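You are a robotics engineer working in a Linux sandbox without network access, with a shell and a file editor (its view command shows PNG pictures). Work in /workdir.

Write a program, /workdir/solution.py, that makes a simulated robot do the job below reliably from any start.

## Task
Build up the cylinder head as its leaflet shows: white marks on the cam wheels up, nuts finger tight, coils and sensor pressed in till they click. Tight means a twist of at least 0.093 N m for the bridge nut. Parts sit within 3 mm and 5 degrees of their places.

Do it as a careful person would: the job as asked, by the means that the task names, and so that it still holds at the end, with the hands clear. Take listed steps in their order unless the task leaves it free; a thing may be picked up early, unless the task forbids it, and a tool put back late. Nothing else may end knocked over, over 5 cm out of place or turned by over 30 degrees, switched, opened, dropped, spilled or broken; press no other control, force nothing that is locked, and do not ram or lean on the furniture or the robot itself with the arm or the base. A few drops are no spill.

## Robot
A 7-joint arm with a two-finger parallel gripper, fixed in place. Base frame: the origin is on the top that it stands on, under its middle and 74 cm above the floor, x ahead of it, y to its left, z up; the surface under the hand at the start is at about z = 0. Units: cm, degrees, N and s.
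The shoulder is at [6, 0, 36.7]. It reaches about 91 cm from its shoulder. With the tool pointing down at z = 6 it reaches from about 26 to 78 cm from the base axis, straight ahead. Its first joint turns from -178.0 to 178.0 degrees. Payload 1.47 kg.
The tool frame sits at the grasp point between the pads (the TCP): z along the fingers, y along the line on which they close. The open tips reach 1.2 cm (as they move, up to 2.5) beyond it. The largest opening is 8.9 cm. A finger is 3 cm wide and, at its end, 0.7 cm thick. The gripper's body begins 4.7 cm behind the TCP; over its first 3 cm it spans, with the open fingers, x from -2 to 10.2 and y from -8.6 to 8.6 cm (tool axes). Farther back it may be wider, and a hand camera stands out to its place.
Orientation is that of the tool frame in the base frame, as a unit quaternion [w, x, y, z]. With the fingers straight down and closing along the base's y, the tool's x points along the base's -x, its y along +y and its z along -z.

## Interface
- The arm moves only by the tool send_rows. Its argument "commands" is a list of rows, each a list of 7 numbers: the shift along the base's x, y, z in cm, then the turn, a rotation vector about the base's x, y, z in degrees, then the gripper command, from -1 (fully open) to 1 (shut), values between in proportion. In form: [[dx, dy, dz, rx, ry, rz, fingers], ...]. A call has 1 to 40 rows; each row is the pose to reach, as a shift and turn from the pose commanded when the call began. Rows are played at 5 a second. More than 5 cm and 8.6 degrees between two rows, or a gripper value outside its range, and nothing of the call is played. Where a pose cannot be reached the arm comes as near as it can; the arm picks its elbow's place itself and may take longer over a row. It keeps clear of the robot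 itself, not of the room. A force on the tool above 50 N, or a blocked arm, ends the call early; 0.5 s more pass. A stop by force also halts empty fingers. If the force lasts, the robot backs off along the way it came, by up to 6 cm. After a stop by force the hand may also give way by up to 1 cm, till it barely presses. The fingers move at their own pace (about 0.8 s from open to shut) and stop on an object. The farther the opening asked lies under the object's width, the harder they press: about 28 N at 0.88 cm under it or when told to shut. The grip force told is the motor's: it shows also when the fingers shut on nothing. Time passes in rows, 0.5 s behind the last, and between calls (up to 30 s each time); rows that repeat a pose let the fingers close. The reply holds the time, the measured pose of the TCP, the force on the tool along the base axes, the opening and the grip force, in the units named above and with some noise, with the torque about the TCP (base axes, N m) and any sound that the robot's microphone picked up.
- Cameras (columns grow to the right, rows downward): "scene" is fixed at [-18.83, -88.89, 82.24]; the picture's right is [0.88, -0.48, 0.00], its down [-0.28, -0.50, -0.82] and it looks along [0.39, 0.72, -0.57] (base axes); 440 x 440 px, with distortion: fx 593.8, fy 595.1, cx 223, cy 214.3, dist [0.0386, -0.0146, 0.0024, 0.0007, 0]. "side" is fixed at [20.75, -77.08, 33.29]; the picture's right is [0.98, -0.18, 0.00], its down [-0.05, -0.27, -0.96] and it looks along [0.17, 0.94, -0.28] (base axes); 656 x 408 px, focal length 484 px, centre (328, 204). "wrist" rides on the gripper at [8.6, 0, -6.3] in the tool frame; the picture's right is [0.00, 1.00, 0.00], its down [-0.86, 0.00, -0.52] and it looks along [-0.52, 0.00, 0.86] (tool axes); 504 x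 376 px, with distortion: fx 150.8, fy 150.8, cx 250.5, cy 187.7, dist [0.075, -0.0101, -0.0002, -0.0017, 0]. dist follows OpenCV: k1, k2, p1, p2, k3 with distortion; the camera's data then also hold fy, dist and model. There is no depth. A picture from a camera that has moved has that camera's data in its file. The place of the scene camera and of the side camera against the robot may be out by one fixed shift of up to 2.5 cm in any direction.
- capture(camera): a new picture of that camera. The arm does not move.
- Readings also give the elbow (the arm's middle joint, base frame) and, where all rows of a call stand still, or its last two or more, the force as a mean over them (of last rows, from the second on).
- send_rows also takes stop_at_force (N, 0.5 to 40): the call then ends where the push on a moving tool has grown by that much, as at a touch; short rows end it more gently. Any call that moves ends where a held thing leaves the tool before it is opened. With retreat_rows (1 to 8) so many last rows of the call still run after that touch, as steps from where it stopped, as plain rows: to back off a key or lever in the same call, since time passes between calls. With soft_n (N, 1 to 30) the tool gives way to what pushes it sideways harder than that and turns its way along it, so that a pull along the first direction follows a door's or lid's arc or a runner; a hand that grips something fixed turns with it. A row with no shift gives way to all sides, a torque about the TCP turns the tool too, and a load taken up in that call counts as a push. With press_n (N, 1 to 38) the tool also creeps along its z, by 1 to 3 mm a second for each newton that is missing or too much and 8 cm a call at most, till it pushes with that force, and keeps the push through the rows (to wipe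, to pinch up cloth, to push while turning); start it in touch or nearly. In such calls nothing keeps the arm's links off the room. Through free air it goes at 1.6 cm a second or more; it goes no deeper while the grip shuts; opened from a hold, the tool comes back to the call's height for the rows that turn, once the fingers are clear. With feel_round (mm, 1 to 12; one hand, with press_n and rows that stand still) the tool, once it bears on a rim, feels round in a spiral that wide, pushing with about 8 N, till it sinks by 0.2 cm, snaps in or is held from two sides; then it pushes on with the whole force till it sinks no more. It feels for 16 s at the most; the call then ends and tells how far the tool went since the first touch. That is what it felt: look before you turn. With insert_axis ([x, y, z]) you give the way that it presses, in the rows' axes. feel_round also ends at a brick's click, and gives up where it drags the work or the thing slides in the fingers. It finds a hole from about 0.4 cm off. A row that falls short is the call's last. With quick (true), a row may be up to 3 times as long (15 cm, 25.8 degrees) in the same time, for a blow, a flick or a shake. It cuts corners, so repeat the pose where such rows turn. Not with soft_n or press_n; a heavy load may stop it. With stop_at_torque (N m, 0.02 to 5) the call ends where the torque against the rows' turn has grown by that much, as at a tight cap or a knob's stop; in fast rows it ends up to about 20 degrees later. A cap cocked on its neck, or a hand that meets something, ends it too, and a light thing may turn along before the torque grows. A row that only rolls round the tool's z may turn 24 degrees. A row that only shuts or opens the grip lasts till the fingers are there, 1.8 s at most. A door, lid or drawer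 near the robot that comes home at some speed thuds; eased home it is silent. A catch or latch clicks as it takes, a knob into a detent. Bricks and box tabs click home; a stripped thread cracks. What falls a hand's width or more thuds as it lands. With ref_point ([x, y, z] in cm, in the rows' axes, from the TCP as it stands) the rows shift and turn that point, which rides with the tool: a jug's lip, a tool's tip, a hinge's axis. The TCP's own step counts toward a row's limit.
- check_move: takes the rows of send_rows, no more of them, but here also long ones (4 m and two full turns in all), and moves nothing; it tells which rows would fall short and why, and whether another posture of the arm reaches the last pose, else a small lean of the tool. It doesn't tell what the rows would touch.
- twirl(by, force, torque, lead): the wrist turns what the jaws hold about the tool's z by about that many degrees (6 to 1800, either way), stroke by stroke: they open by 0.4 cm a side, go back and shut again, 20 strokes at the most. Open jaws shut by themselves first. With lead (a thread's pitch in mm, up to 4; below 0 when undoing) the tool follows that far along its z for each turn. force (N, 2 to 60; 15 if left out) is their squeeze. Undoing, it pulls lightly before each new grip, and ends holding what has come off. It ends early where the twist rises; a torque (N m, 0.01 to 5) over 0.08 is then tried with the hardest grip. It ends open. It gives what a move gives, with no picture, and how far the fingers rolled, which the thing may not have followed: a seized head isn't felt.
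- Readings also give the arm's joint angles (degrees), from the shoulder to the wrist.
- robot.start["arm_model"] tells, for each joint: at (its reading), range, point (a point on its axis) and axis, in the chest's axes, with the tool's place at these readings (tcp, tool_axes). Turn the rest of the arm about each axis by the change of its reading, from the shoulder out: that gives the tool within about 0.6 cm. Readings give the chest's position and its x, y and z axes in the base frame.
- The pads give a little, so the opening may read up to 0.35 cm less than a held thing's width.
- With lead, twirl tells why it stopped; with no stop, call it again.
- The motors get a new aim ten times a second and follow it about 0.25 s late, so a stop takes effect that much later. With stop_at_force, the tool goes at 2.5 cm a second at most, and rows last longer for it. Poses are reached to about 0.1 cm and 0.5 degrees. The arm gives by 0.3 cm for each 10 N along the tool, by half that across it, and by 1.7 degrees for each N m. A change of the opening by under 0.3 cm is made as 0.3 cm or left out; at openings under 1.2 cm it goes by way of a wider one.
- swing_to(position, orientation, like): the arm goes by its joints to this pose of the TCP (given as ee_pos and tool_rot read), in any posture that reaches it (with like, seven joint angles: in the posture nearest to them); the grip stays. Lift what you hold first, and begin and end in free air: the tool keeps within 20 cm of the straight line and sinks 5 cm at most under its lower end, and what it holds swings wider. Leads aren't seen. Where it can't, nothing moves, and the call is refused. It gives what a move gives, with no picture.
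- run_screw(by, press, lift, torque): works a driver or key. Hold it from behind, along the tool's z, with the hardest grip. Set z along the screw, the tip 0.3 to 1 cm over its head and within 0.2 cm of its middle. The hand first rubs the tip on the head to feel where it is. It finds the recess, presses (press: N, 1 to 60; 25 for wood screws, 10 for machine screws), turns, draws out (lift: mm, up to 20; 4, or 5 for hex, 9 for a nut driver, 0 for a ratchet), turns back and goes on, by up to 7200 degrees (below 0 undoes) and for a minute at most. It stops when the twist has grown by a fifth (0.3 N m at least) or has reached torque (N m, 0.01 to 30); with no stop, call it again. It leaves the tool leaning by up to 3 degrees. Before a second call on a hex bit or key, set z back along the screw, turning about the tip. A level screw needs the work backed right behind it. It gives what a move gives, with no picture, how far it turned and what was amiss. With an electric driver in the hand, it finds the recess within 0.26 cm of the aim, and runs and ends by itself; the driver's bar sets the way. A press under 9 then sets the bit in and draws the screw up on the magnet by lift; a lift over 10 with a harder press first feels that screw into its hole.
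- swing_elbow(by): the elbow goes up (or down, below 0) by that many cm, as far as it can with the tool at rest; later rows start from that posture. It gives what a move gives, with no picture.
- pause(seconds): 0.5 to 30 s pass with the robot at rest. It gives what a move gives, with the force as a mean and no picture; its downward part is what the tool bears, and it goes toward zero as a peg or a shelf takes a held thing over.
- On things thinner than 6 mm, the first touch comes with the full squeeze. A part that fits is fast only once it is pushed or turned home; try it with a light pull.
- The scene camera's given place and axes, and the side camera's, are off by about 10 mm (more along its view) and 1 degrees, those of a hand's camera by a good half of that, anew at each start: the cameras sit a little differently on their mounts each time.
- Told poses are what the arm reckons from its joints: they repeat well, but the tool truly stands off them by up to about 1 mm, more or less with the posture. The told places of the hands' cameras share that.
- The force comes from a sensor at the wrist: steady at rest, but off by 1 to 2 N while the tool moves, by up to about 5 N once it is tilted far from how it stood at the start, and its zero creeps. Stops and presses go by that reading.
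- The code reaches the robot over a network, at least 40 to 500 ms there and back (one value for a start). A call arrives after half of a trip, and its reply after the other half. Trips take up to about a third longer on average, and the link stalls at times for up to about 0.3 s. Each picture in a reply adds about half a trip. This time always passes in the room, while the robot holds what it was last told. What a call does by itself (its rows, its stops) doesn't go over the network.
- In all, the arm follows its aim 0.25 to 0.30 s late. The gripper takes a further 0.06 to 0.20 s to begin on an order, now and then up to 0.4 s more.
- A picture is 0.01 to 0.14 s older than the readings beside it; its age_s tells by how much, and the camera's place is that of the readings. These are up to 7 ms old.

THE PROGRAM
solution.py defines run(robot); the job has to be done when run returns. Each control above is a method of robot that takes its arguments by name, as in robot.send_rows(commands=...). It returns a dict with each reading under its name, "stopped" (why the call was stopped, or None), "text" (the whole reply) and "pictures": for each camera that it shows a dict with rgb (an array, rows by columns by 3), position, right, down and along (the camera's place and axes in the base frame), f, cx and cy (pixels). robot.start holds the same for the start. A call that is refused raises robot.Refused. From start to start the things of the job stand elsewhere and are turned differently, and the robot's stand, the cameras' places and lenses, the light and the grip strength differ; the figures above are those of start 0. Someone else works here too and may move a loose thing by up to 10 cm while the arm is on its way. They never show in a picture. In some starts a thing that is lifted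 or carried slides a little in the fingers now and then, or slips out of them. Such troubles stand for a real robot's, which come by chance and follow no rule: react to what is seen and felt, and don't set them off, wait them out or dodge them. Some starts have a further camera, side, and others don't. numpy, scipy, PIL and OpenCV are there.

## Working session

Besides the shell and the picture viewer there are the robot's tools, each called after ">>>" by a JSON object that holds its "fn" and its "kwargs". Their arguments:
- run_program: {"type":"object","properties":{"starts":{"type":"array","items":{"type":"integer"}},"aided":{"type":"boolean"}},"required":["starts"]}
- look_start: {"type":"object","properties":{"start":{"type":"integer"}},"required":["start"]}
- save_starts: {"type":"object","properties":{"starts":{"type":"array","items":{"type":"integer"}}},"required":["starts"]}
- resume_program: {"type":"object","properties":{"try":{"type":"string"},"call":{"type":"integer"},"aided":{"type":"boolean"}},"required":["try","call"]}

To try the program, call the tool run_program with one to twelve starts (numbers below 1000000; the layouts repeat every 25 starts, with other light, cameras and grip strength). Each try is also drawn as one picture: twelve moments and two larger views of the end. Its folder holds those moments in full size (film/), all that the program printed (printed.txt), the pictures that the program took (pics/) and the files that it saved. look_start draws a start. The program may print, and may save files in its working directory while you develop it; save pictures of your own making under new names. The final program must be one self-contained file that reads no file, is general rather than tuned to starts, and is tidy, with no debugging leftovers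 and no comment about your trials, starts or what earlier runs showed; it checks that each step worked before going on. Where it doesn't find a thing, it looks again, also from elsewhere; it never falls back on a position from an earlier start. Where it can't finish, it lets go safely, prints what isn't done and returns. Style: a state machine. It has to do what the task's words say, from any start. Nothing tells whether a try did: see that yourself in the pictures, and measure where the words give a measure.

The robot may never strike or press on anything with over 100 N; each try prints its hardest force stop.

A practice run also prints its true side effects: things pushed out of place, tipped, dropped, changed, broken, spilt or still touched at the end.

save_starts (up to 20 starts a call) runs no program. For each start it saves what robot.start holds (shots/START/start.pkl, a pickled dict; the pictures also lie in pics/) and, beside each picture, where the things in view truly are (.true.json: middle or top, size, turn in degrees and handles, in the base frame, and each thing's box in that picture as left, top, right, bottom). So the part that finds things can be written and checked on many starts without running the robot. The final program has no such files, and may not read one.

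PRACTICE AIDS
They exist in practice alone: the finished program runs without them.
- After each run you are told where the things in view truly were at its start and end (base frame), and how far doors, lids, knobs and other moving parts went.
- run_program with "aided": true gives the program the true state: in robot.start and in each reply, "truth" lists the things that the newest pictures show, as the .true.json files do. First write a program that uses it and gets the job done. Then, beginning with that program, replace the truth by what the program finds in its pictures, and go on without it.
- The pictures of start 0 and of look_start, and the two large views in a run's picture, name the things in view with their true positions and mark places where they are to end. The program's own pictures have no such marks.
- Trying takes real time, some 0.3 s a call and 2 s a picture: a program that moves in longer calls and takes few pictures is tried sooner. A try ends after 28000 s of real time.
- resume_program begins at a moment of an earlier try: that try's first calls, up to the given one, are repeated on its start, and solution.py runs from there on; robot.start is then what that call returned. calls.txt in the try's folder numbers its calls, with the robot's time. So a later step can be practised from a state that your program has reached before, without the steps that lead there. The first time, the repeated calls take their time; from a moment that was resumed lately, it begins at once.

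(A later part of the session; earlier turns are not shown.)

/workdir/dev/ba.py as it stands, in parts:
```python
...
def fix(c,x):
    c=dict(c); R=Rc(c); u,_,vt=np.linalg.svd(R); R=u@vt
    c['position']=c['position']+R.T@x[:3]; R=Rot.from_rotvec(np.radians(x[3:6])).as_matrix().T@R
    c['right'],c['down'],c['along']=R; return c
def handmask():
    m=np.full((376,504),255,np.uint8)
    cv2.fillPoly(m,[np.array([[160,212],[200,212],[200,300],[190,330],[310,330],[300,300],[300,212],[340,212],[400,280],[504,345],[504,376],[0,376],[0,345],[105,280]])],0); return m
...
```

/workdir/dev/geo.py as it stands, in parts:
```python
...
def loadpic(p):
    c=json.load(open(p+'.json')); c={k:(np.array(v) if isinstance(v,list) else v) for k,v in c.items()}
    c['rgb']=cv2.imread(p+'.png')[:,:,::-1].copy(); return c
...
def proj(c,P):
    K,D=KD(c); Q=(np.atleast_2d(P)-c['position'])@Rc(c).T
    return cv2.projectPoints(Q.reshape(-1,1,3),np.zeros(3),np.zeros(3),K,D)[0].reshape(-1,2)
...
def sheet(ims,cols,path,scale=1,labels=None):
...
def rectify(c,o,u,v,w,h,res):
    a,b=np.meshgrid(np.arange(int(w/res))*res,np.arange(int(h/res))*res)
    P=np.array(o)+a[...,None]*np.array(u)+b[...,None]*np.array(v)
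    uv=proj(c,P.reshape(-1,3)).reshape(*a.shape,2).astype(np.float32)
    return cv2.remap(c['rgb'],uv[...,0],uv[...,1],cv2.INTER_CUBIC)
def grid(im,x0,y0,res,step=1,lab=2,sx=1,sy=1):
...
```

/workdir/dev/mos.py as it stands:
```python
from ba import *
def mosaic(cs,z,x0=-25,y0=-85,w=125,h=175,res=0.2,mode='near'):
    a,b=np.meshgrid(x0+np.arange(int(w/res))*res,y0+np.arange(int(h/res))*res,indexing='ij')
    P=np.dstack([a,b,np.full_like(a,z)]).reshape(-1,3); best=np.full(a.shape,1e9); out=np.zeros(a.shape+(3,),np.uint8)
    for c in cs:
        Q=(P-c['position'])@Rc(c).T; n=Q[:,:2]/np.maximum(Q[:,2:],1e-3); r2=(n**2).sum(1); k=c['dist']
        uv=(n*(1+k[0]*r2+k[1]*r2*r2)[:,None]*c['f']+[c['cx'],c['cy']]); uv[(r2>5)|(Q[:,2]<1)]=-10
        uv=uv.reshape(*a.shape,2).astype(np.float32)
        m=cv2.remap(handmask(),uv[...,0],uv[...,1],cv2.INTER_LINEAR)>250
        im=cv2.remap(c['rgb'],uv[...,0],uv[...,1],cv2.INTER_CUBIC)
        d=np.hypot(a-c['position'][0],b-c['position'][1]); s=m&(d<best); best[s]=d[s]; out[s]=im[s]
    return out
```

View /workdir/v/a.png

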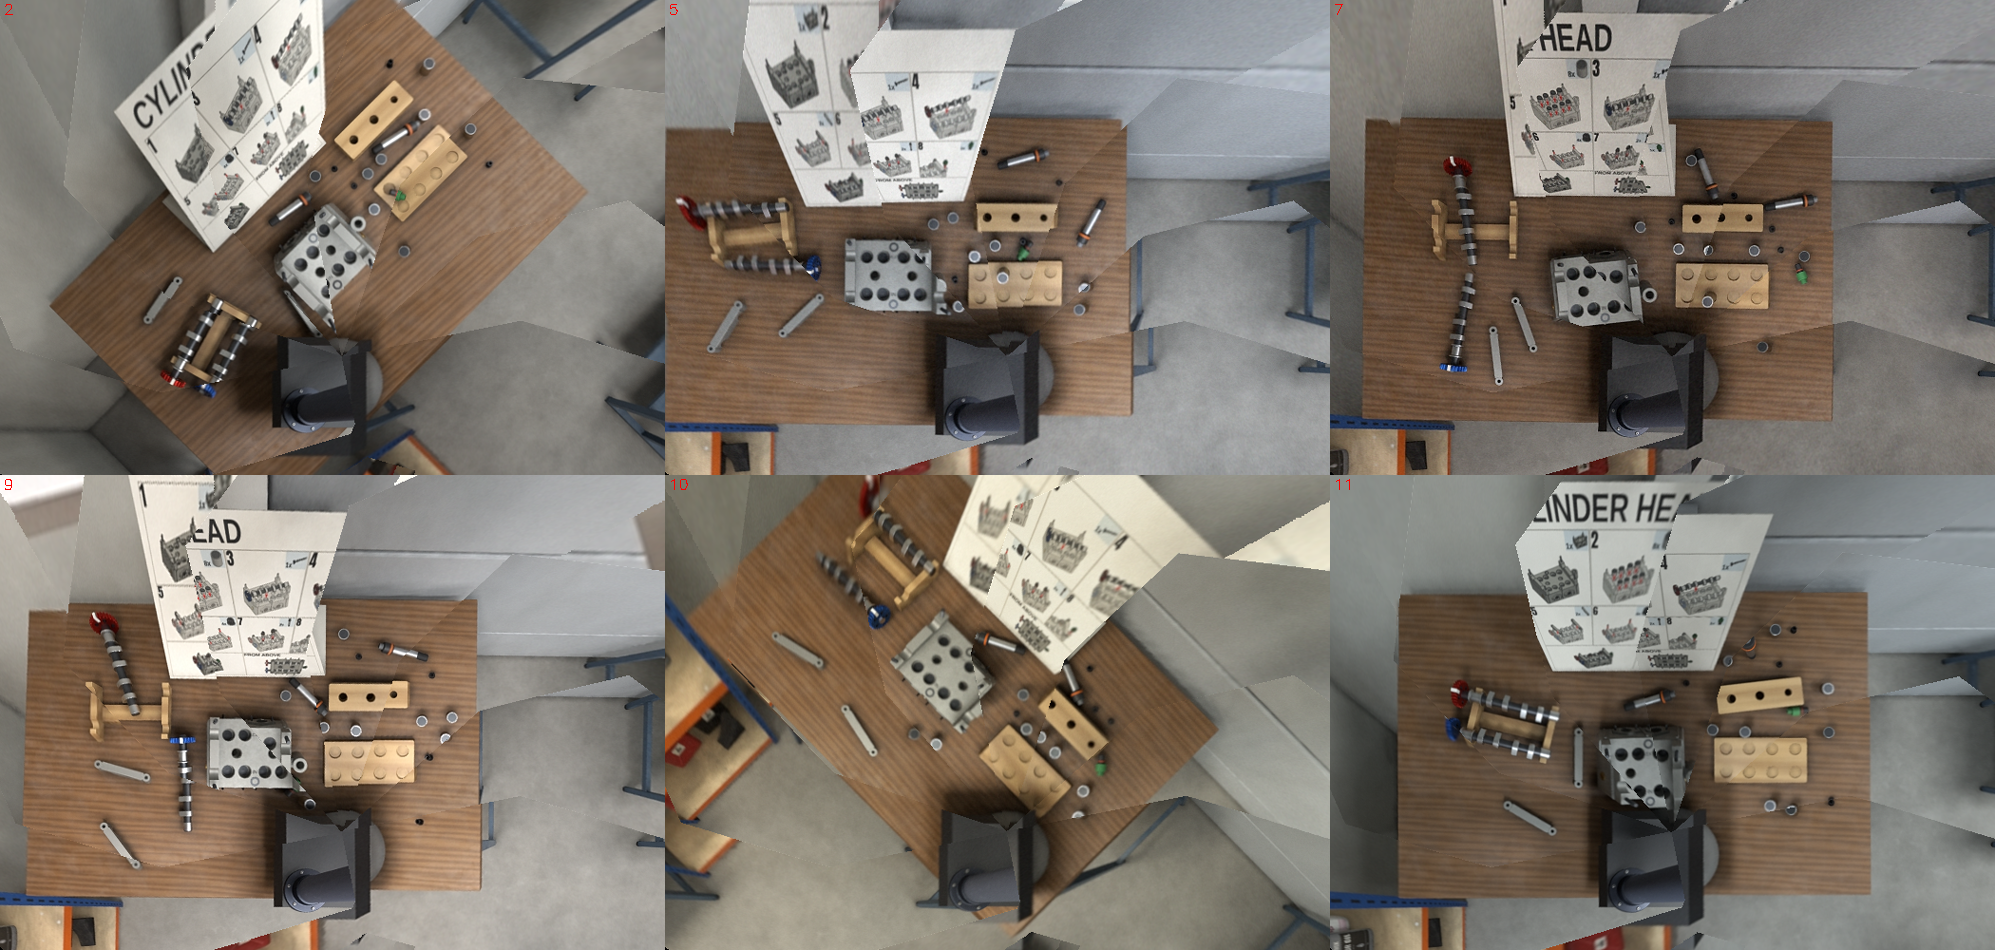

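```bash
cd /workdir; python3 - <<'E'
import sys; sys.path.insert(0,'/workdir/dev')
from mos import *
for i in range(25):
    out=[]
    cs=[loadpic(f'shots/{i}/pics/000_{n}') for n in ('scene','side','wrist')]
    if i<12: cs+=pickle.load(open(f'runs/006_start{i}/survey.pkl','rb'))
    for k,c in enumerate(cs):
        im=c['rgb'].astype(float); m=(im[...,1]>1.3*im[...,0]+5)&(im[...,1]>1.2*im[...,2]+5)
        n,l,st,ce=cv2.connectedComponentsWithStats(m.astype(np.uint8))
        for j in range(1,n):
            p=onz(c,ce[j],1.5)[0]
            if st[j,4]>8 and 0<p[0]<90 and abs(p[1])<80: out.append(f'{k}:{p[0]:.0f},{p[1]:.0f}({st[j,4]})')
    if i in (9,12,16,15,19,22): print(i,*out)
x=np.load('dev/x0.npy')
C=[fix(pk(f'runs/004_start0/part{k}'),x) for k in range(11)]
ims=[]
a=np.radians(-81);X=np.array([np.cos(a),np.sin(a),0]);Y=np.array([-np.sin(a),np.cos(a),0]);o=np.array([30.6,57.1,4.0])
for k in (0,1): ims.append(grid(rectify(C[k],o-14*X+4*Y,X,-Y,28,8,0.03),-14,4,0.03,sy=-1))
a=np.radians(-67+90);X=np.array([np.cos(a),np.sin(a),0]);Y=np.array([-np.sin(a),np.cos(a),0]);o=np.array([15.5,38.2,2.1])
for k in (4,5): ims.append(grid(rectify(C[k],o-14*X+4*Y,X,-Y,28,8,0.03),-14,4,0.03,sy=-1))
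ims.append(cv2.resize(C[7]['rgb'][10:140,20:480],None,fx=2,fy=2))
ims.append(cv2.resize(C[8]['rgb'][0:130,20:480],None,fx=2,fy=2))
sheet(ims,2,'v/a.png',1)
E
```

```text
9 0:19,8(94) 2:19,12(133) 5:20,11(64) 6:19,13(397) 7:19,12(173) 9:18,12(48)
12 0:49,6(101) 2:49,-0(19)
15 0:46,-4(85) 1:45,0(26) 2:43,-9(126)
16 0:50,-24(36) 1:54,-24(53) 2:49,-25(54)
19 0:41,8(70) 1:42,14(48) 2:41,10(128)
22 1:26,-45(34) 2:24,-45(163)
```

View /workdir/v/a.png

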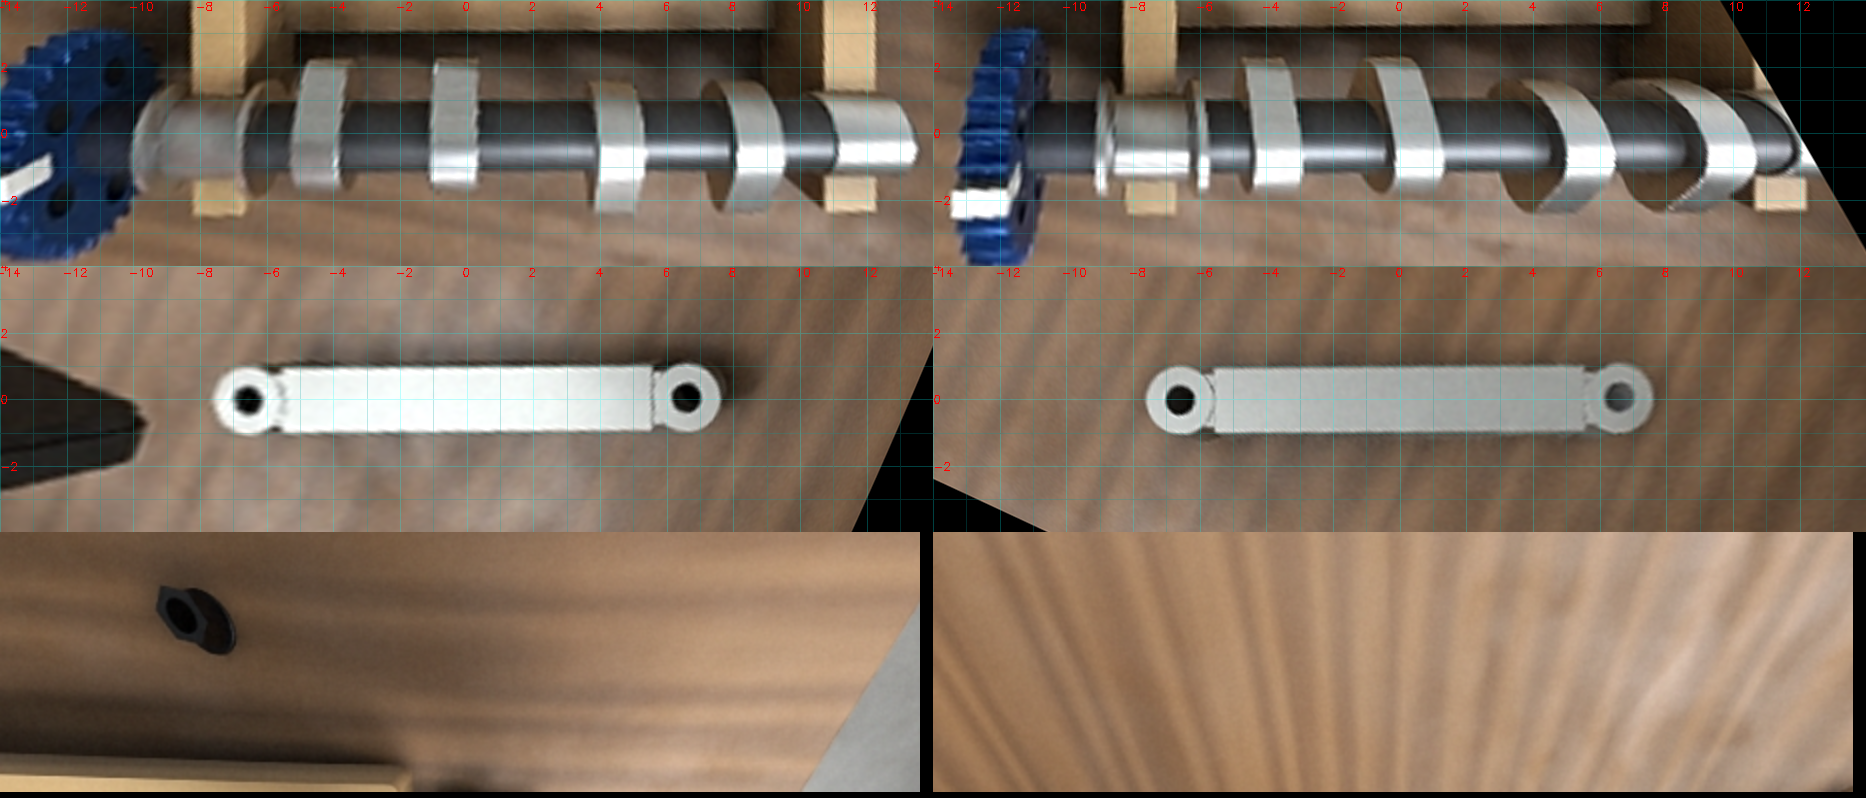

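```bash
cd /workdir; python3 - <<'E'
import sys; sys.path.insert(0,'/workdir/dev')
from mos import *
x=np.load('dev/x0.npy')
P=[fix(pk(f'runs/004_start0/part{k}'),x) for k in range(11)]
L=fix(pk('runs/003_start0/leaf9'),x)
ims=[]
X=np.array([1.,0,0]);Y=np.array([0,1.,0])
ims.append(grid(rectify(L,np.array([31,13,1.3]),X,-Y,17,11,0.03),31,13,0.03,sy=-1))
for k in (7,8): ims.append(grid(rectify(P[k],np.array([35,-20,1.2]),X,-Y,17,11,0.03),35,-20,0.03,sy=-1))
# standing coil: vertical plane through it, facing the camera
for k in (9,7):
    c=P[k]; o=np.array([56.5,-15.6,0]); d=o-c['position']; d[2]=0; d/=np.linalg.norm(d); u=np.cross(d,[0,0,1.])
    ims.append(grid(rectify(c,o-3*u+[0,0,-1],[0,0,1.],u,17,6,0.03),-1,-3,0.03))
c=fix(pk('runs/004_start0/head12'),x); c=fix(pk('runs/004_start0/head11'),x)
ims.append(cv2.resize(fix(pk('runs/004_start0/head5'),x)['rgb'][60:230,130:380],None,fx=2.1,fy=2.1))
sheet(ims,3,'v/a.png',1)
E
```

```text
(no output)
```

View /workdir/v/a.png

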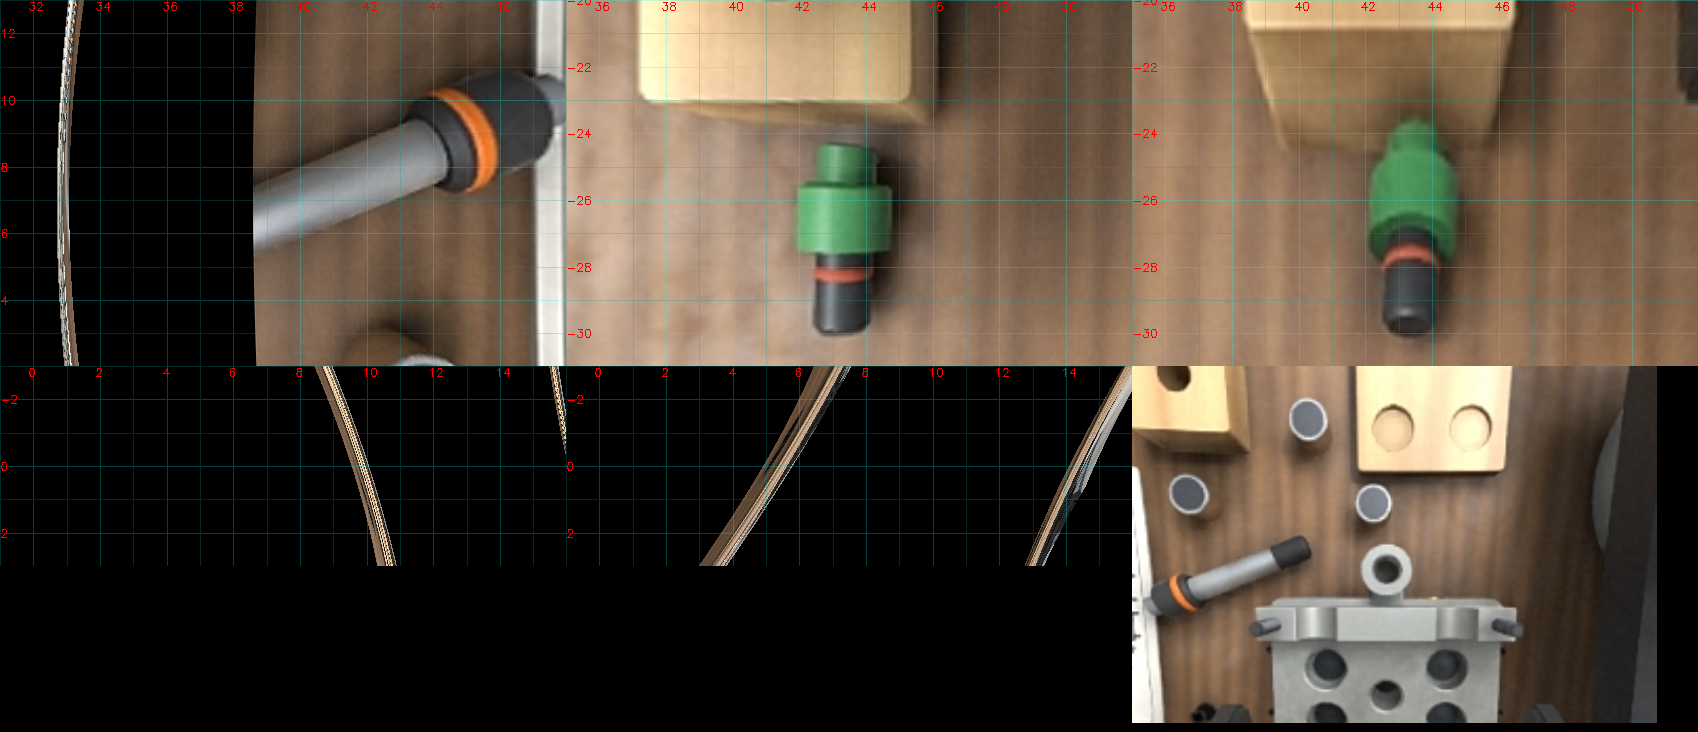

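```bash
cd /workdir
python3 - <<'E'
import sys; sys.path.insert(0,'/workdir/dev')
from mos import *
x=np.load('dev/x0.npy')
S=[fix(c,x) for c in pickle.load(open(f'runs/006_start0/survey.pkl','rb'))]
def med(cs,o,X,Y,w,h,res):
    A=[]
    for c in cs:
        a,b=np.meshgrid(np.arange(int(w/res))*res,np.arange(int(h/res))*res); P=np.array(o)+a[...,None]*X+b[...,None]*Y
        Q=(P-c['position'])@Rc(c).T; ok=(Q[...,2]>1)&((Q[...,0]**2+Q[...,1]**2)<5*Q[...,2]**2)
        im=rectify(c,o,X,Y,w,h,res).astype(np.float32); d=dict(c); d['rgb']=handmask(); m=rectify(d,o,X,Y,w,h,res)
        im[(m<250)|~ok]=np.nan; A.append(im)
    return np.nan_to_num(np.nanmedian(A,0)).astype(np.uint8)
X=np.array([1.,0,0]);Y=np.array([0,1.,0])
ims=[grid((255*(med(S,[-26,22,10],X,-Y,44,44,0.08)/255)**0.6).astype(np.uint8),-26,22,0.08,2,2,sy=-1)]
ims.append(grid(med(S[1:5],[14,6,1.5],X,-Y,36,36,0.065),14,6,0.065,2,1,sy=-1))
ims.append(grid(med(S[1:5],[30,6,4],X,-Y,20,36,0.065),30,6,0.065,2,1,sy=-1))
n=np.array([0.5,0,0.866])
im2=[grid(med(S[3:6],np.array([47.3,42,0])+n*34,-Y,-n,46,37,0.08),42,34,0.08,2,2,sx=-1,sy=-1)]
Image.fromarray(np.hstack([i[:460] for i in ims[:1]+im2+ims[1:]])).save('v/a.png')
Image.fromarray(np.hstack([np.pad(i,((0,560-i.shape[0]),(0,0),(0,0))) for i in ims[:1]+im2+ims[1:]])).save('v/a.png')
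E
```

```text
<stdin>:12: RuntimeWarning: All-NaN slice encountered
```

View /workdir/v/a.png

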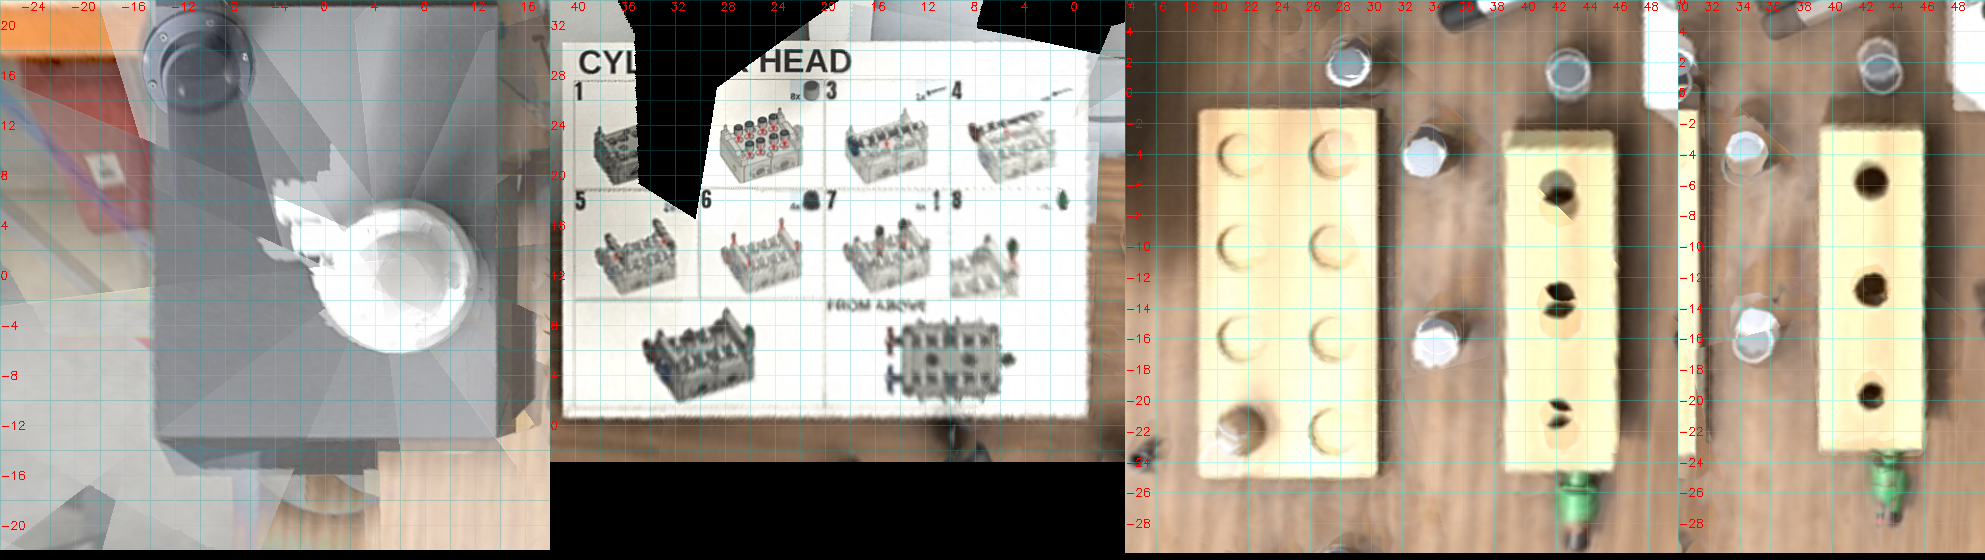

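```bash
cd /workdir; cat >> dev/mos.py <<'E'
import warnings; warnings.simplefilter('ignore')
EX=np.array([1.,0,0]);EY=np.array([0,1.,0]);EZ=np.array([0,0,1.])
def med(cs,o,X,Y,w,h,res):
    A=[]
    for c in cs:
        a,b=np.meshgrid(np.arange(int(w/res))*res,np.arange(int(h/res))*res); P=np.array(o)+a[...,None]*X+b[...,None]*Y
        Q=(P-c['position'])@Rc(c).T; ok=(Q[...,2]>1)&((Q[...,0]**2+Q[...,1]**2)<5*Q[...,2]**2)
        im=rectify(c,o,X,Y,w,h,res).astype(np.float32); d=dict(c); d['rgb']=handmask(); m=rectify(d,o,X,Y,w,h,res)
        im[(m<250)|~ok]=np.nan; A.append(im)
    return np.nan_to_num(np.nanmedian(A,0)).astype(np.uint8)
E
python3 - <<'E'
import sys; sys.path.insert(0,'/workdir/dev')
from mos import *
ims=[]
for i in range(12):
    S=pickle.load(open(f'runs/006_start{i}/survey.pkl','rb'))
    ims.append(grid((255*(med(S,[-24,26,10],EX,-EY,44,46,0.14)/255)**0.6).astype(np.uint8),-24,26,0.14,2,3,sy=-1))
sheet(ims,6,'v/a.png',labels=range(12))
E
```

```text
(no output)
```

View /workdir/v/a.png

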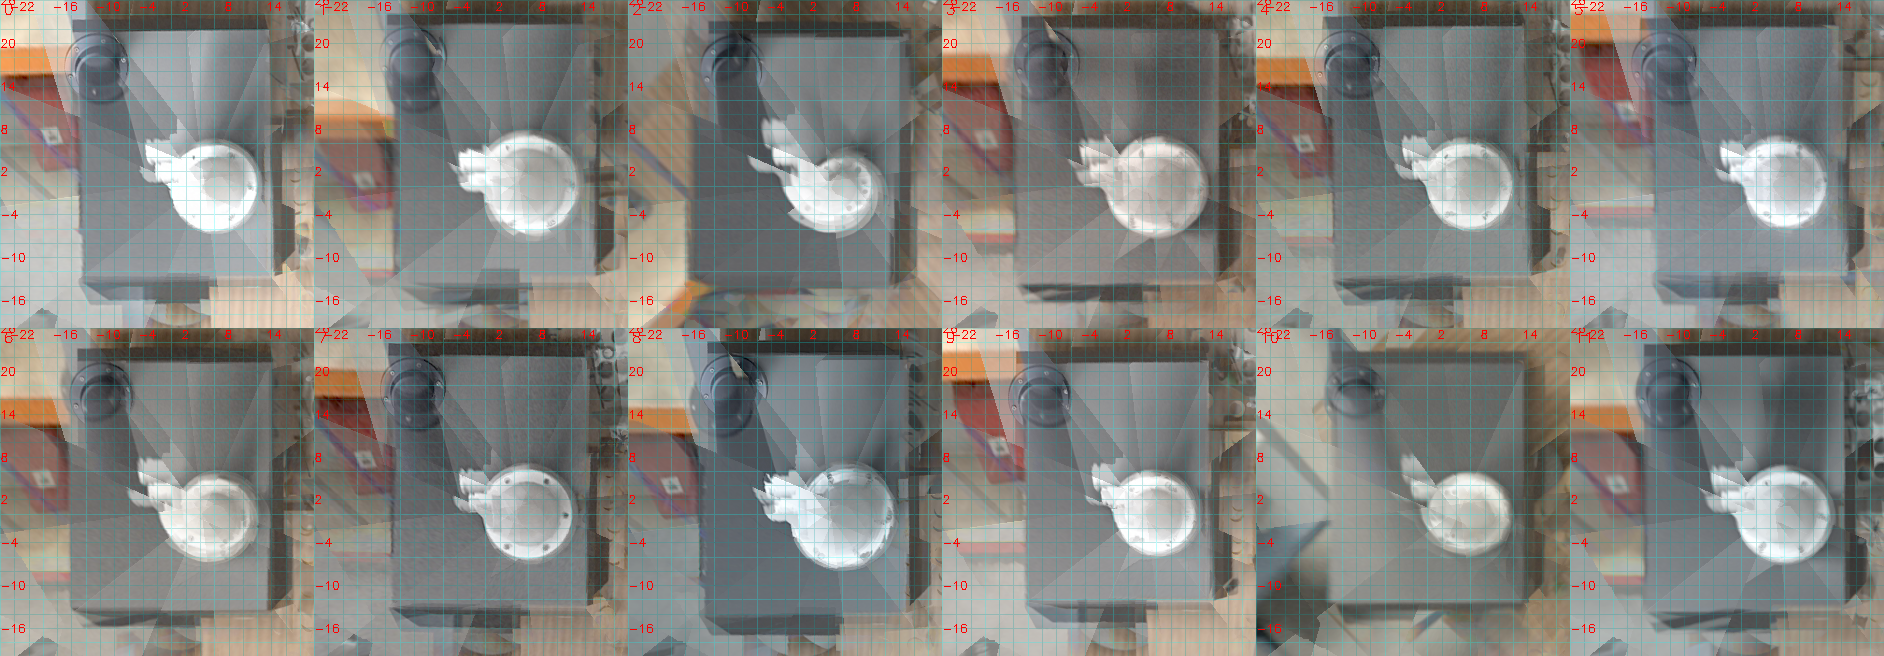

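```bash
cd /workdir
mkdir -p src; cat > src/00_head.py <<'E'
"""Builds up a cylinder head as its leaflet shows.

The job is a state machine (see Job). It surveys the bench with the wrist camera, measures the head and
the camera's mounting, and then fits the parts in the leaflet's order. Each part is looked at again before
it is gripped, is checked in the fingers and at its seat, and is set down and gripped anew where the first
grip does not allow fitting it. Units: cm, degrees, N.
"""
import heapq
import itertools
from dataclasses import dataclass, field
from enum import Enum, auto
from functools import lru_cache

import cv2
import numpy as np
from scipy.spatial.transform import Rotation

X, Y, Z = np.eye(3)
E
cat > src/10_geometry.py <<'E'


# ---------------------------------------------------------------------------------------------------------
# Poses (4 x 4 matrices, or stacks of them) and solids
# ---------------------------------------------------------------------------------------------------------

def shift(x=0.0, y=0.0, z=0.0):
    x, y, z = np.broadcast_arrays(x, y, z)
    pose = np.tile(np.eye(4), x.shape + (1, 1))
    pose[..., :3, 3] = np.stack([x, y, z], -1)
    return pose


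def turn(axis, degrees=1.0):
    """A turn about an axis through the origin; the axis's length scales the angle."""
    vector = np.radians(degrees)[..., None] * np.asarray(axis, float)
    pose = np.tile(np.eye(4), vector.shape[:-1] + (1, 1))
    pose[..., :3, :3] = Rotation.from_rotvec(vector.reshape(-1, 3)).as_matrix().reshape(pose[..., :3, :3].shape)
    return pose


def inverse(pose):
    return np.linalg.inv(pose)


def apply(pose, points):
    return np.asarray(points, float) @ np.swapaxes(pose[..., :3, :3], -1, -2) + (
        pose[..., None, :3, 3] if np.ndim(points) > 1 else pose[..., :3, 3])


def moved(pose, offset):
    """The pose shifted along the base axes."""
    return shift(*np.moveaxis(np.asarray(offset, float), -1, 0)) @ pose


def turn_between(start, end):
    """Rotation vector, in degrees about the base axes, that leads from one pose to the other."""
    return Rotation.from_matrix(end[..., :3, :3] @ np.swapaxes(start[..., :3, :3], -1, -2)).as_rotvec(degrees=True)


def blend(start, end, shares):
    """Poses on the straight way between two poses."""
    shares = np.asarray(shares, float)
    poses = turn(turn_between(start, end), shares) @ start
    poses[..., :3, 3] = start[:3, 3] + shares[..., None] * (end[:3, 3] - start[:3, 3])
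    return poses


def length(vectors):
    return np.linalg.norm(vectors, axis=-1)


def unit(vectors):
    return vectors / np.maximum(length(vectors), 1e-9)[..., None]


def wrap(degrees, period=360.0):
    return (degrees + period / 2) % period - period / 2


def heading(vector):
    return np.degrees(np.arctan2(vector[..., 1], vector[..., 0]))


def angle_between(a, b):
    return np.degrees(np.arccos(np.clip(np.sum(unit(a) * unit(b), -1), -1, 1)))


def spread(low, high, step):
    """Evenly spaced values from low to high, at most a step apart."""
    if high - low < 1e-6:
        return np.array([(low + high) / 2])
    return np.linspace(low, high, int(np.ceil((high - low) / step - 1e-6)) + 1)


def product(*axes):
    """All combinations of the given values, as one flat array for each axis."""
    return [values.ravel() for values in np.meshgrid(*axes, indexing="ij")]


@dataclass
class Solid:
    """A box, or a cylinder round its own z axis, centred on its pose."""
    pose: np.ndarray
    half: np.ndarray
    round: bool = False

    def at(self, pose):
        return Solid(pose @ self.pose, self.half, self.round)

    def grown(self, margin):
        return Solid(self.pose, self.half + margin, self.round)

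    def local(self, points):
        return (points - self.pose[:3, 3]) @ self.pose[:3, :3]

    def distance(self, points):
        """Signed distance of the points from the surface."""
        local = np.abs(self.local(points))
        if self.round:
            over = [np.hypot(local[..., 0], local[..., 1]) - self.half[0], local[..., 2] - self.half[2]]
        else:
            over = [local[..., k] - self.half[k] for k in range(3)]
        return np.sqrt(sum(np.maximum(o, 0) ** 2 for o in over)) + np.minimum(np.maximum.reduce(over), 0)

    def hides(self, eye, points):
        """Whether the solid lies between the eye and each point."""
        start, way = self.local(eye), (points - eye) @ self.pose[:3, :3] + 1e-9
        ends = np.stack([(-self.half - start) / way, (self.half - start) / way])
        enter, leave = ends.min(0).max(-1), ends.max(0).min(-1)
        if self.round:
            a, b = np.sum(way[:, :2] ** 2, -1), way[:, :2] @ start[:2]
            root = np.sqrt(np.maximum(b * b - a * (start[:2] @ start[:2] - self.half[0] ** 2), 0))
            enter, leave = np.maximum(enter, (-b - root) / a), np.minimum(leave, (-b + root) / a)
        return (enter < leave) & (enter < 1) & (leave > 0)

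    def outline(self, step=1.0):
        """Points on the edges."""
        if self.round:
            angle, z = product(np.radians(np.arange(0, 360, 20)), spread(-self.half[2], self.half[2], 3 * step))
            return apply(self.pose, np.stack([self.half[0] * np.cos(angle), self.half[0] * np.sin(angle), z], -1))
        edges = [np.stack(product(*[spread(-h, h, step) if k == axis else (-h, h) for k, h in enumerate(self.half)]), -1)
                 for axis in range(3)]
        return apply(self.pose, np.concatenate(edges))

    def balls(self, largest=1.5):
        """Rows of (x, y, z, radius): balls that line the solid from within."""
        radius = min(self.half.min(), largest)
        inner = self.half - radius
        if self.round:
            count = max(1, int(np.ceil(2 * np.pi * inner[0] / (1.2 * radius))))
            angle, z = product(np.arange(count) * 2 * np.pi / count, spread(-inner[2], inner[2], 1.2 * radius))
            centres = np.stack([inner[0] * np.cos(angle), inner[0] * np.sin(angle), z], -1)
        else:
            centres = np.stack(product(*[spread(-h, h, 1.4 * radius) for h in inner]), -1)
            centres = centres[(np.abs(centres) > inner - 1e-6).any(-1)]
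        return np.c_[apply(self.pose, centres), np.full(len(centres), radius)]


def box(xs, ys, zs):
    spans = np.array([xs, ys, zs], float)
    return Solid(shift(*spans.mean(1)), np.abs(spans[:, 1] - spans[:, 0]) / 2)


def cylinder(radius, zs, x=0.0, y=0.0):
    return Solid(shift(x, y, np.mean(zs)), np.array([radius, radius, abs(zs[1] - zs[0]) / 2]), True)


def balls_of(solids):
    return np.concatenate([solid.balls() for solid in solids])


def clearance(centres, radii, solids, enough=6.0):
    """For each set of balls (last but one axis), the least gap to the solids; gaps over `enough` are cut off."""
    flat = centres.reshape(-1, 3)
    radii = np.broadcast_to(radii, centres.shape[:-1]).ravel()
    gaps = np.full(len(flat), float(enough))
    reach = enough + radii.max()
    low, high = flat.min(0) - reach, flat.max(0) + reach
    for solid in solids:
        middle, extent = solid.pose[:3, 3], np.abs(solid.pose[:3, :3]) @ solid.half
        if (middle + extent < low).any() or (middle - extent > high).any():
            continue
        near = np.flatnonzero(np.abs(flat[:, 2] - middle[2]) < extent[2] + reach)
        for axis in (0, 1):
            near = near[np.abs(flat[near, axis] - middle[axis]) < extent[axis] + reach]
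        gaps[near] = np.minimum(gaps[near], solid.distance(flat[near]) - radii[near])
    return gaps.reshape(centres.shape[:-1]).min(-1)
E
cat > src/20_robot.py <<'E'


# ---------------------------------------------------------------------------------------------------------
# The robot's shape and kinematics
# ---------------------------------------------------------------------------------------------------------

SHOULDER = np.array([6.0, 0.0, 36.7])
UPPER_ARM = np.array([5.25, 0.0, 29.3])
FOREARM = np.array([-7.75, 0.0, 34.25])
WRIST_TO_TCP = np.array([-7.6, 0.0, 24.68])
JOINT_AXES = (Z, Y, Z, Y, Z, Y, Z)
JOINT_LIMITS = np.array([[-175, 175], [-116, 118], [-175, 175], [-3, 181], [-175, 175], [-95, 178], [-175, 175]])
FULL_GAP = 8.9
POINTING_DOWN = turn(X, 180.0)
CAMERA_MOUNT = shift(8.6, 0, -6.3) @ turn(Y, -31.1) @ turn(Z, 90.0)

BENCH = box((-150, 150), (-150, 150), (-5, 0))
STAND = [box((-13.6, 13.6), (-13.1, 22.1), (7, 10)), cylinder(11.6, (0, 7)), cylinder(3.2, (10, 150), -10, 17),
         cylinder(6.4, (10, 11), 6), cylinder(4.7, (10, 42), 6)]

# Balls (x, y, z, radius) on the links, by the number of the joint that carries them.
LINK_BALLS = {
    1: [(0, 0, 0, 5.6), (0, 5, 0, 5.6), (0, 9, 0, 5.4)],
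    2: [(0, 9, 5, 5), (0, 7, 10, 5), (0, 3, 14, 5), (0, 0, 19, 4.8), (2, 0, 24, 5)],
    4: [(0, 0, 0, 5.4), (0, 5, 0, 5.4), (0, 8, 0, 5), (-3, 7, 4, 4.8), (-7, 4, 8, 4.8), (-7.75, 0, 13, 4.4),
        (-7.75, 0, 18, 4.4)],
    5: [(0, 0, -11, 4.2), (0, -3, -7, 4.2), (0, -5, -3, 4), (0, -5, 0, 4)],
    6: [(0, 0, 0, 4.2), (-4, 0, 0, 4), (-7.6, 0, -0.5, 4), (-7.6, 0, 3, 4), (-7.6, 0, 6.5, 4)],
}


def tip_reach(gap):
    """How far the finger tips stand beyond the TCP at this opening."""
    return float(np.interp(gap, [0, 0.9, 1.8, 3.1, 4.5, 5.6, 6.7, 7.8, 8.9],
                           [2.45, 2.5, 2.53, 2.48, 2.38, 2.2, 1.96, 1.65, 1.23]))


@lru_cache(maxsize=None)
def finger_solids(gap):
    tip, face = tip_reach(gap), gap / 2
    elbow_y, elbow_z = np.interp(gap, [0, 2.2, 8.9], [4.5, 5.3, 7.8]), np.interp(gap, [0, 2.2, 8.9], [-4.9, -5.3, -7.5])
    link = np.array([0, elbow_y - face - 1.2, elbow_z - tip + 4.8])
    one = [box((-1.55, 1.55), (face, face + 0.7), (tip - 4.3, tip)),
           box((-1.0, 1.0), (face + 0.3, face + 1.3), (tip - 4.3, tip - 1.3)),
           box((-1.3, 1.3), (face, face + 1.9), (tip - 5.6, tip - 4.0)),
           box((-1.1, 1.1), (-0.6, length(link) + 0.9), (-0.8, 0.8)).at(
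               shift(0, face + 1.2, tip - 4.8) @ turn(X, np.degrees(np.arctan2(link[2], link[1]))))]
    return one + [solid.at(turn(Z, 180.0)) for solid in one]


PALM = [box((-2.6, 2.6), (-5.3, 5.3), (-10, -4.7)), box((-3.7, 3.7), (-5.3, 5.3), (-16.3, -9.5)),
        box((-5.8, -3.0), (-1.4, 1.4), (-12.7, -8.1))]
CAMERA_BODY = [box((-1.8, 1.8), (-1.6, 1.6), (-2.9, 0.3)).at(CAMERA_MOUNT),
               box((0, 6.5), (-0.6, 0.6), (-0.6, 0.6)).at(shift(3.3, 0, -12.9) @ turn(Y, -37.0))]


@lru_cache(maxsize=None)
def finger_balls(gap):
    """Balls on the two finger tips and balls on the rest of the hand, in the tool frame."""
    fingers = balls_of(finger_solids(gap))
    tips = fingers[:, 2] > tip_reach(gap) - 3.0
    return fingers[tips], np.concatenate([fingers[~tips], balls_of(PALM + CAMERA_BODY)])


def link_frames(joints):
    """The frames behind each of the seven joints; the last one is the tool's."""
    offsets = (SHOULDER, 0 * X, 0 * X, UPPER_ARM, FOREARM, 0 * X, WRIST_TO_TCP)
    frames, frame = [], np.eye(4)
    for k in range(7):
        frame = frame @ shift(*offsets[k]) @ turn(JOINT_AXES[k], joints[..., k] + (180.0 if k == 6 else 0.0))
        frames.append(frame)
    return frames


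def tool_pose(joints):
    return link_frames(np.asarray(joints, float))[-1]


def postures(tools, rolls):
    """All joint solutions for the tool poses (n) at the given angles of the last joint (m), as (n, 4 m, 7).

    Solutions that do not exist are NaN.
    """
    hand = tools[:, None, :3, :3] @ turn(Z, 180.0 - rolls)[:, :3, :3]
    reach = tools[:, None, :3, 3] - hand @ WRIST_TO_TCP - SHOULDER
    upper, fore = length(UPPER_ARM), length(FOREARM)
    stretched = np.arctan2(UPPER_ARM[0], UPPER_ARM[2]) - np.arctan2(FOREARM[0], FOREARM[2])
    seen = np.einsum("nmij,nmi->nmj", hand, reach)
    found = []
    with np.errstate(invalid="ignore"):
        q4 = stretched + np.arccos((length(reach) ** 2 - upper ** 2 - fore ** 2) / (2 * upper * fore))
        along = UPPER_ARM[0] * np.sin(q4) + UPPER_ARM[2] * np.cos(q4) + FOREARM[2]
        opening = np.arccos(along / np.hypot(seen[..., 0], seen[..., 2]))
        for side in (1, -1):
            q6 = side * opening - np.arctan2(seen[..., 0], seen[..., 2])
            q5 = np.pi - np.arctan2(seen[..., 1], np.cos(q6) * seen[..., 0] + np.sin(q6) * seen[..., 2])
            c4, s4, c5, s5, c6, s6 = (f(q) for q in (q4, q5, q6) for f in (np.cos, np.sin))
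            up = np.stack([c6 * c5 * -s4 - s6 * c4, s5 * s4, s6 * c5 * -s4 + c6 * c4], -1)
            across = np.stack([c6 * s5, c5, s6 * s5], -1)
            up, across = (np.einsum("nmij,nmj->nmi", hand, vector) for vector in (up, across))
            q1, q2 = np.arctan2(up[..., 1], up[..., 0]), np.arccos(np.clip(up[..., 2], -1, 1))
            q3 = np.arctan2(across[..., 2], -np.cross(across, up)[..., 2])
            for a, b, c in ((q1, q2, q3), (q1 + np.pi, -q2, q3 + np.pi)):
                found.append(np.stack([a, b, c, q4, q5, q6, np.radians(rolls) + 0 * q4], -1))
    joints = np.degrees(np.concatenate(found, 1))
    joints[..., [0, 2, 4, 5]] = wrap(joints[..., [0, 2, 4, 5]])
    return joints


def limit_margin(joints):
    return np.minimum(joints - JOINT_LIMITS[:, 0], JOINT_LIMITS[:, 1] - joints).min(-1)


def posture_cost(joints):
    """Low for postures with the elbow up and room left in each joint; infinite for impossible ones."""
    margin = limit_margin(joints)
    swivel = np.abs(np.sin(np.radians(joints[..., 1])) * np.sin(np.radians(joints[..., 2])))
    cost = (np.abs(joints[..., 2]) / 150 + 1.5 * swivel + np.abs(joints[..., 4]) / 150
            + np.maximum(12 - margin, 0) / 8 + np.maximum(np.abs(joints[..., 6]) - 130, 0) / 60
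            + np.maximum(55 - joints[..., 3], 0) / 15)
    return np.where((margin > 2) & (joints[..., 3] > 33), cost, np.inf)


def arm_balls(joints):
    """Centres (..., n, 3) and radii (n) of the balls on the links, and the joint that carries each."""
    frames = link_frames(joints)
    centres = [apply(frames[k - 1], np.array(balls)[:, :3]) for k, balls in LINK_BALLS.items()]
    radii, carriers = np.array([(ball[3], k) for k, balls in LINK_BALLS.items() for ball in balls]).T
    return np.concatenate(centres, -2), radii, carriers
E
cat > build.sh <<'E'
#!/bin/bash
# build.sh [extra dev file]  -> solution.py
cd /workdir; cat src/*.py > core.py; cat core.py $@ > solution.py; python3 -m py_compile solution.py && wc -l solution.py
E
chmod +x build.sh; ./build.sh; python3 - <<'E'
import sys; sys.path[:0]=['/workdir/dev','/workdir']
from mos import *
from core import *
import time
np.set_printoptions(precision=2,suppress=True,linewidth=200)
ims=[]
for i in (0,2,7,10,12,20,18,11):
    d=pickle.load(open(f'shots/{i}/start.pkl','rb')); q=np.array(d['arm_model']['at']); T=tool_pose(q)
    J=postures(T[None],np.array([q[6]]))[0]
    if i<3: print(T[:3,3]-d['ee_pos'],np.nanmin(np.abs(J-q).max(1)), (T@CAMERA_MOUNT)[:3,3]-d['pictures']['wrist']['position'],(T@CAMERA_MOUNT)[:3,:3].T.ravel()-Rc(d['pictures']['wrist']).ravel())
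    c=d['pictures']['scene' if i in (0,10,11) else 'side']; im=c['rgb'].copy(); C,r,k=arm_balls(q)
    for p,rr,kk in zip(C,r,k):
        uv=proj(c,p)[0]; cv2.circle(im,tuple(int(v) for v in uv),int(c['f']*rr/((p-c['position'])@c['along'])),[(255,0,0),(0,160,0),(0,0,255)][int(kk)%3],1)
    for s in STAND+[s.at(T) for s in PALM+CAMERA_BODY+finger_solids(8.9)]:
        for uv in proj(c,s.outline()): cv2.circle(im,tuple(int(v) for v in uv),0,(255,0,255),-1)
    uv=proj(c,[20,0,35])[0].astype(int); x0=int(np.clip(uv[0]-160,0,im.shape[1]-320)); ims.append(im[:260,x0:x0+320])
sheet(ims,4,'v/a.png',1.5)
rng=np.random.default_rng(0); Q=rng.uniform(JOINT_LIMITS[:,0],JOINT_LIMITS[:,1],(300,7)); Q[:,3]=rng.uniform(30,180,300); T=tool_pose(Q)
t=time.time(); J=postures(T,np.arange(-170,171,5.)); print(time.time()-t)
ok=np.isfinite(J).all(-1); i,j=np.nonzero(ok); print(ok.mean(),np.abs(tool_pose(J[i,j])-T[i]).max())
print([len(b) for b in finger_balls(3.0)])
E
```

```text
315 solution.py
[ 0.02  0.   -0.  ] 8.526512829121202e-14 [0.01 0.03 0.04] [ 0. -0. -0.  0. -0. -0. -0. -0. -0.]
[-0.    0.02  0.02] 1.1013412404281553e-13 [ 0.03 -0.01  0.04] [ 0. -0. -0.  0. -0. -0. -0. -0. -0.]Traceback (most recent call last):
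  File "<stdin>", line 15, in <module>
cv2.error: OpenCV(4.12.0) :-1: error: (-5:Bad argument) in function 'circle'
> Overload resolution failed:
>  - Can't parse 'center'. Sequence item with index 1 has a wrong type
>  - Can't parse 'center'. Sequence item with index 1 has a wrong type
```

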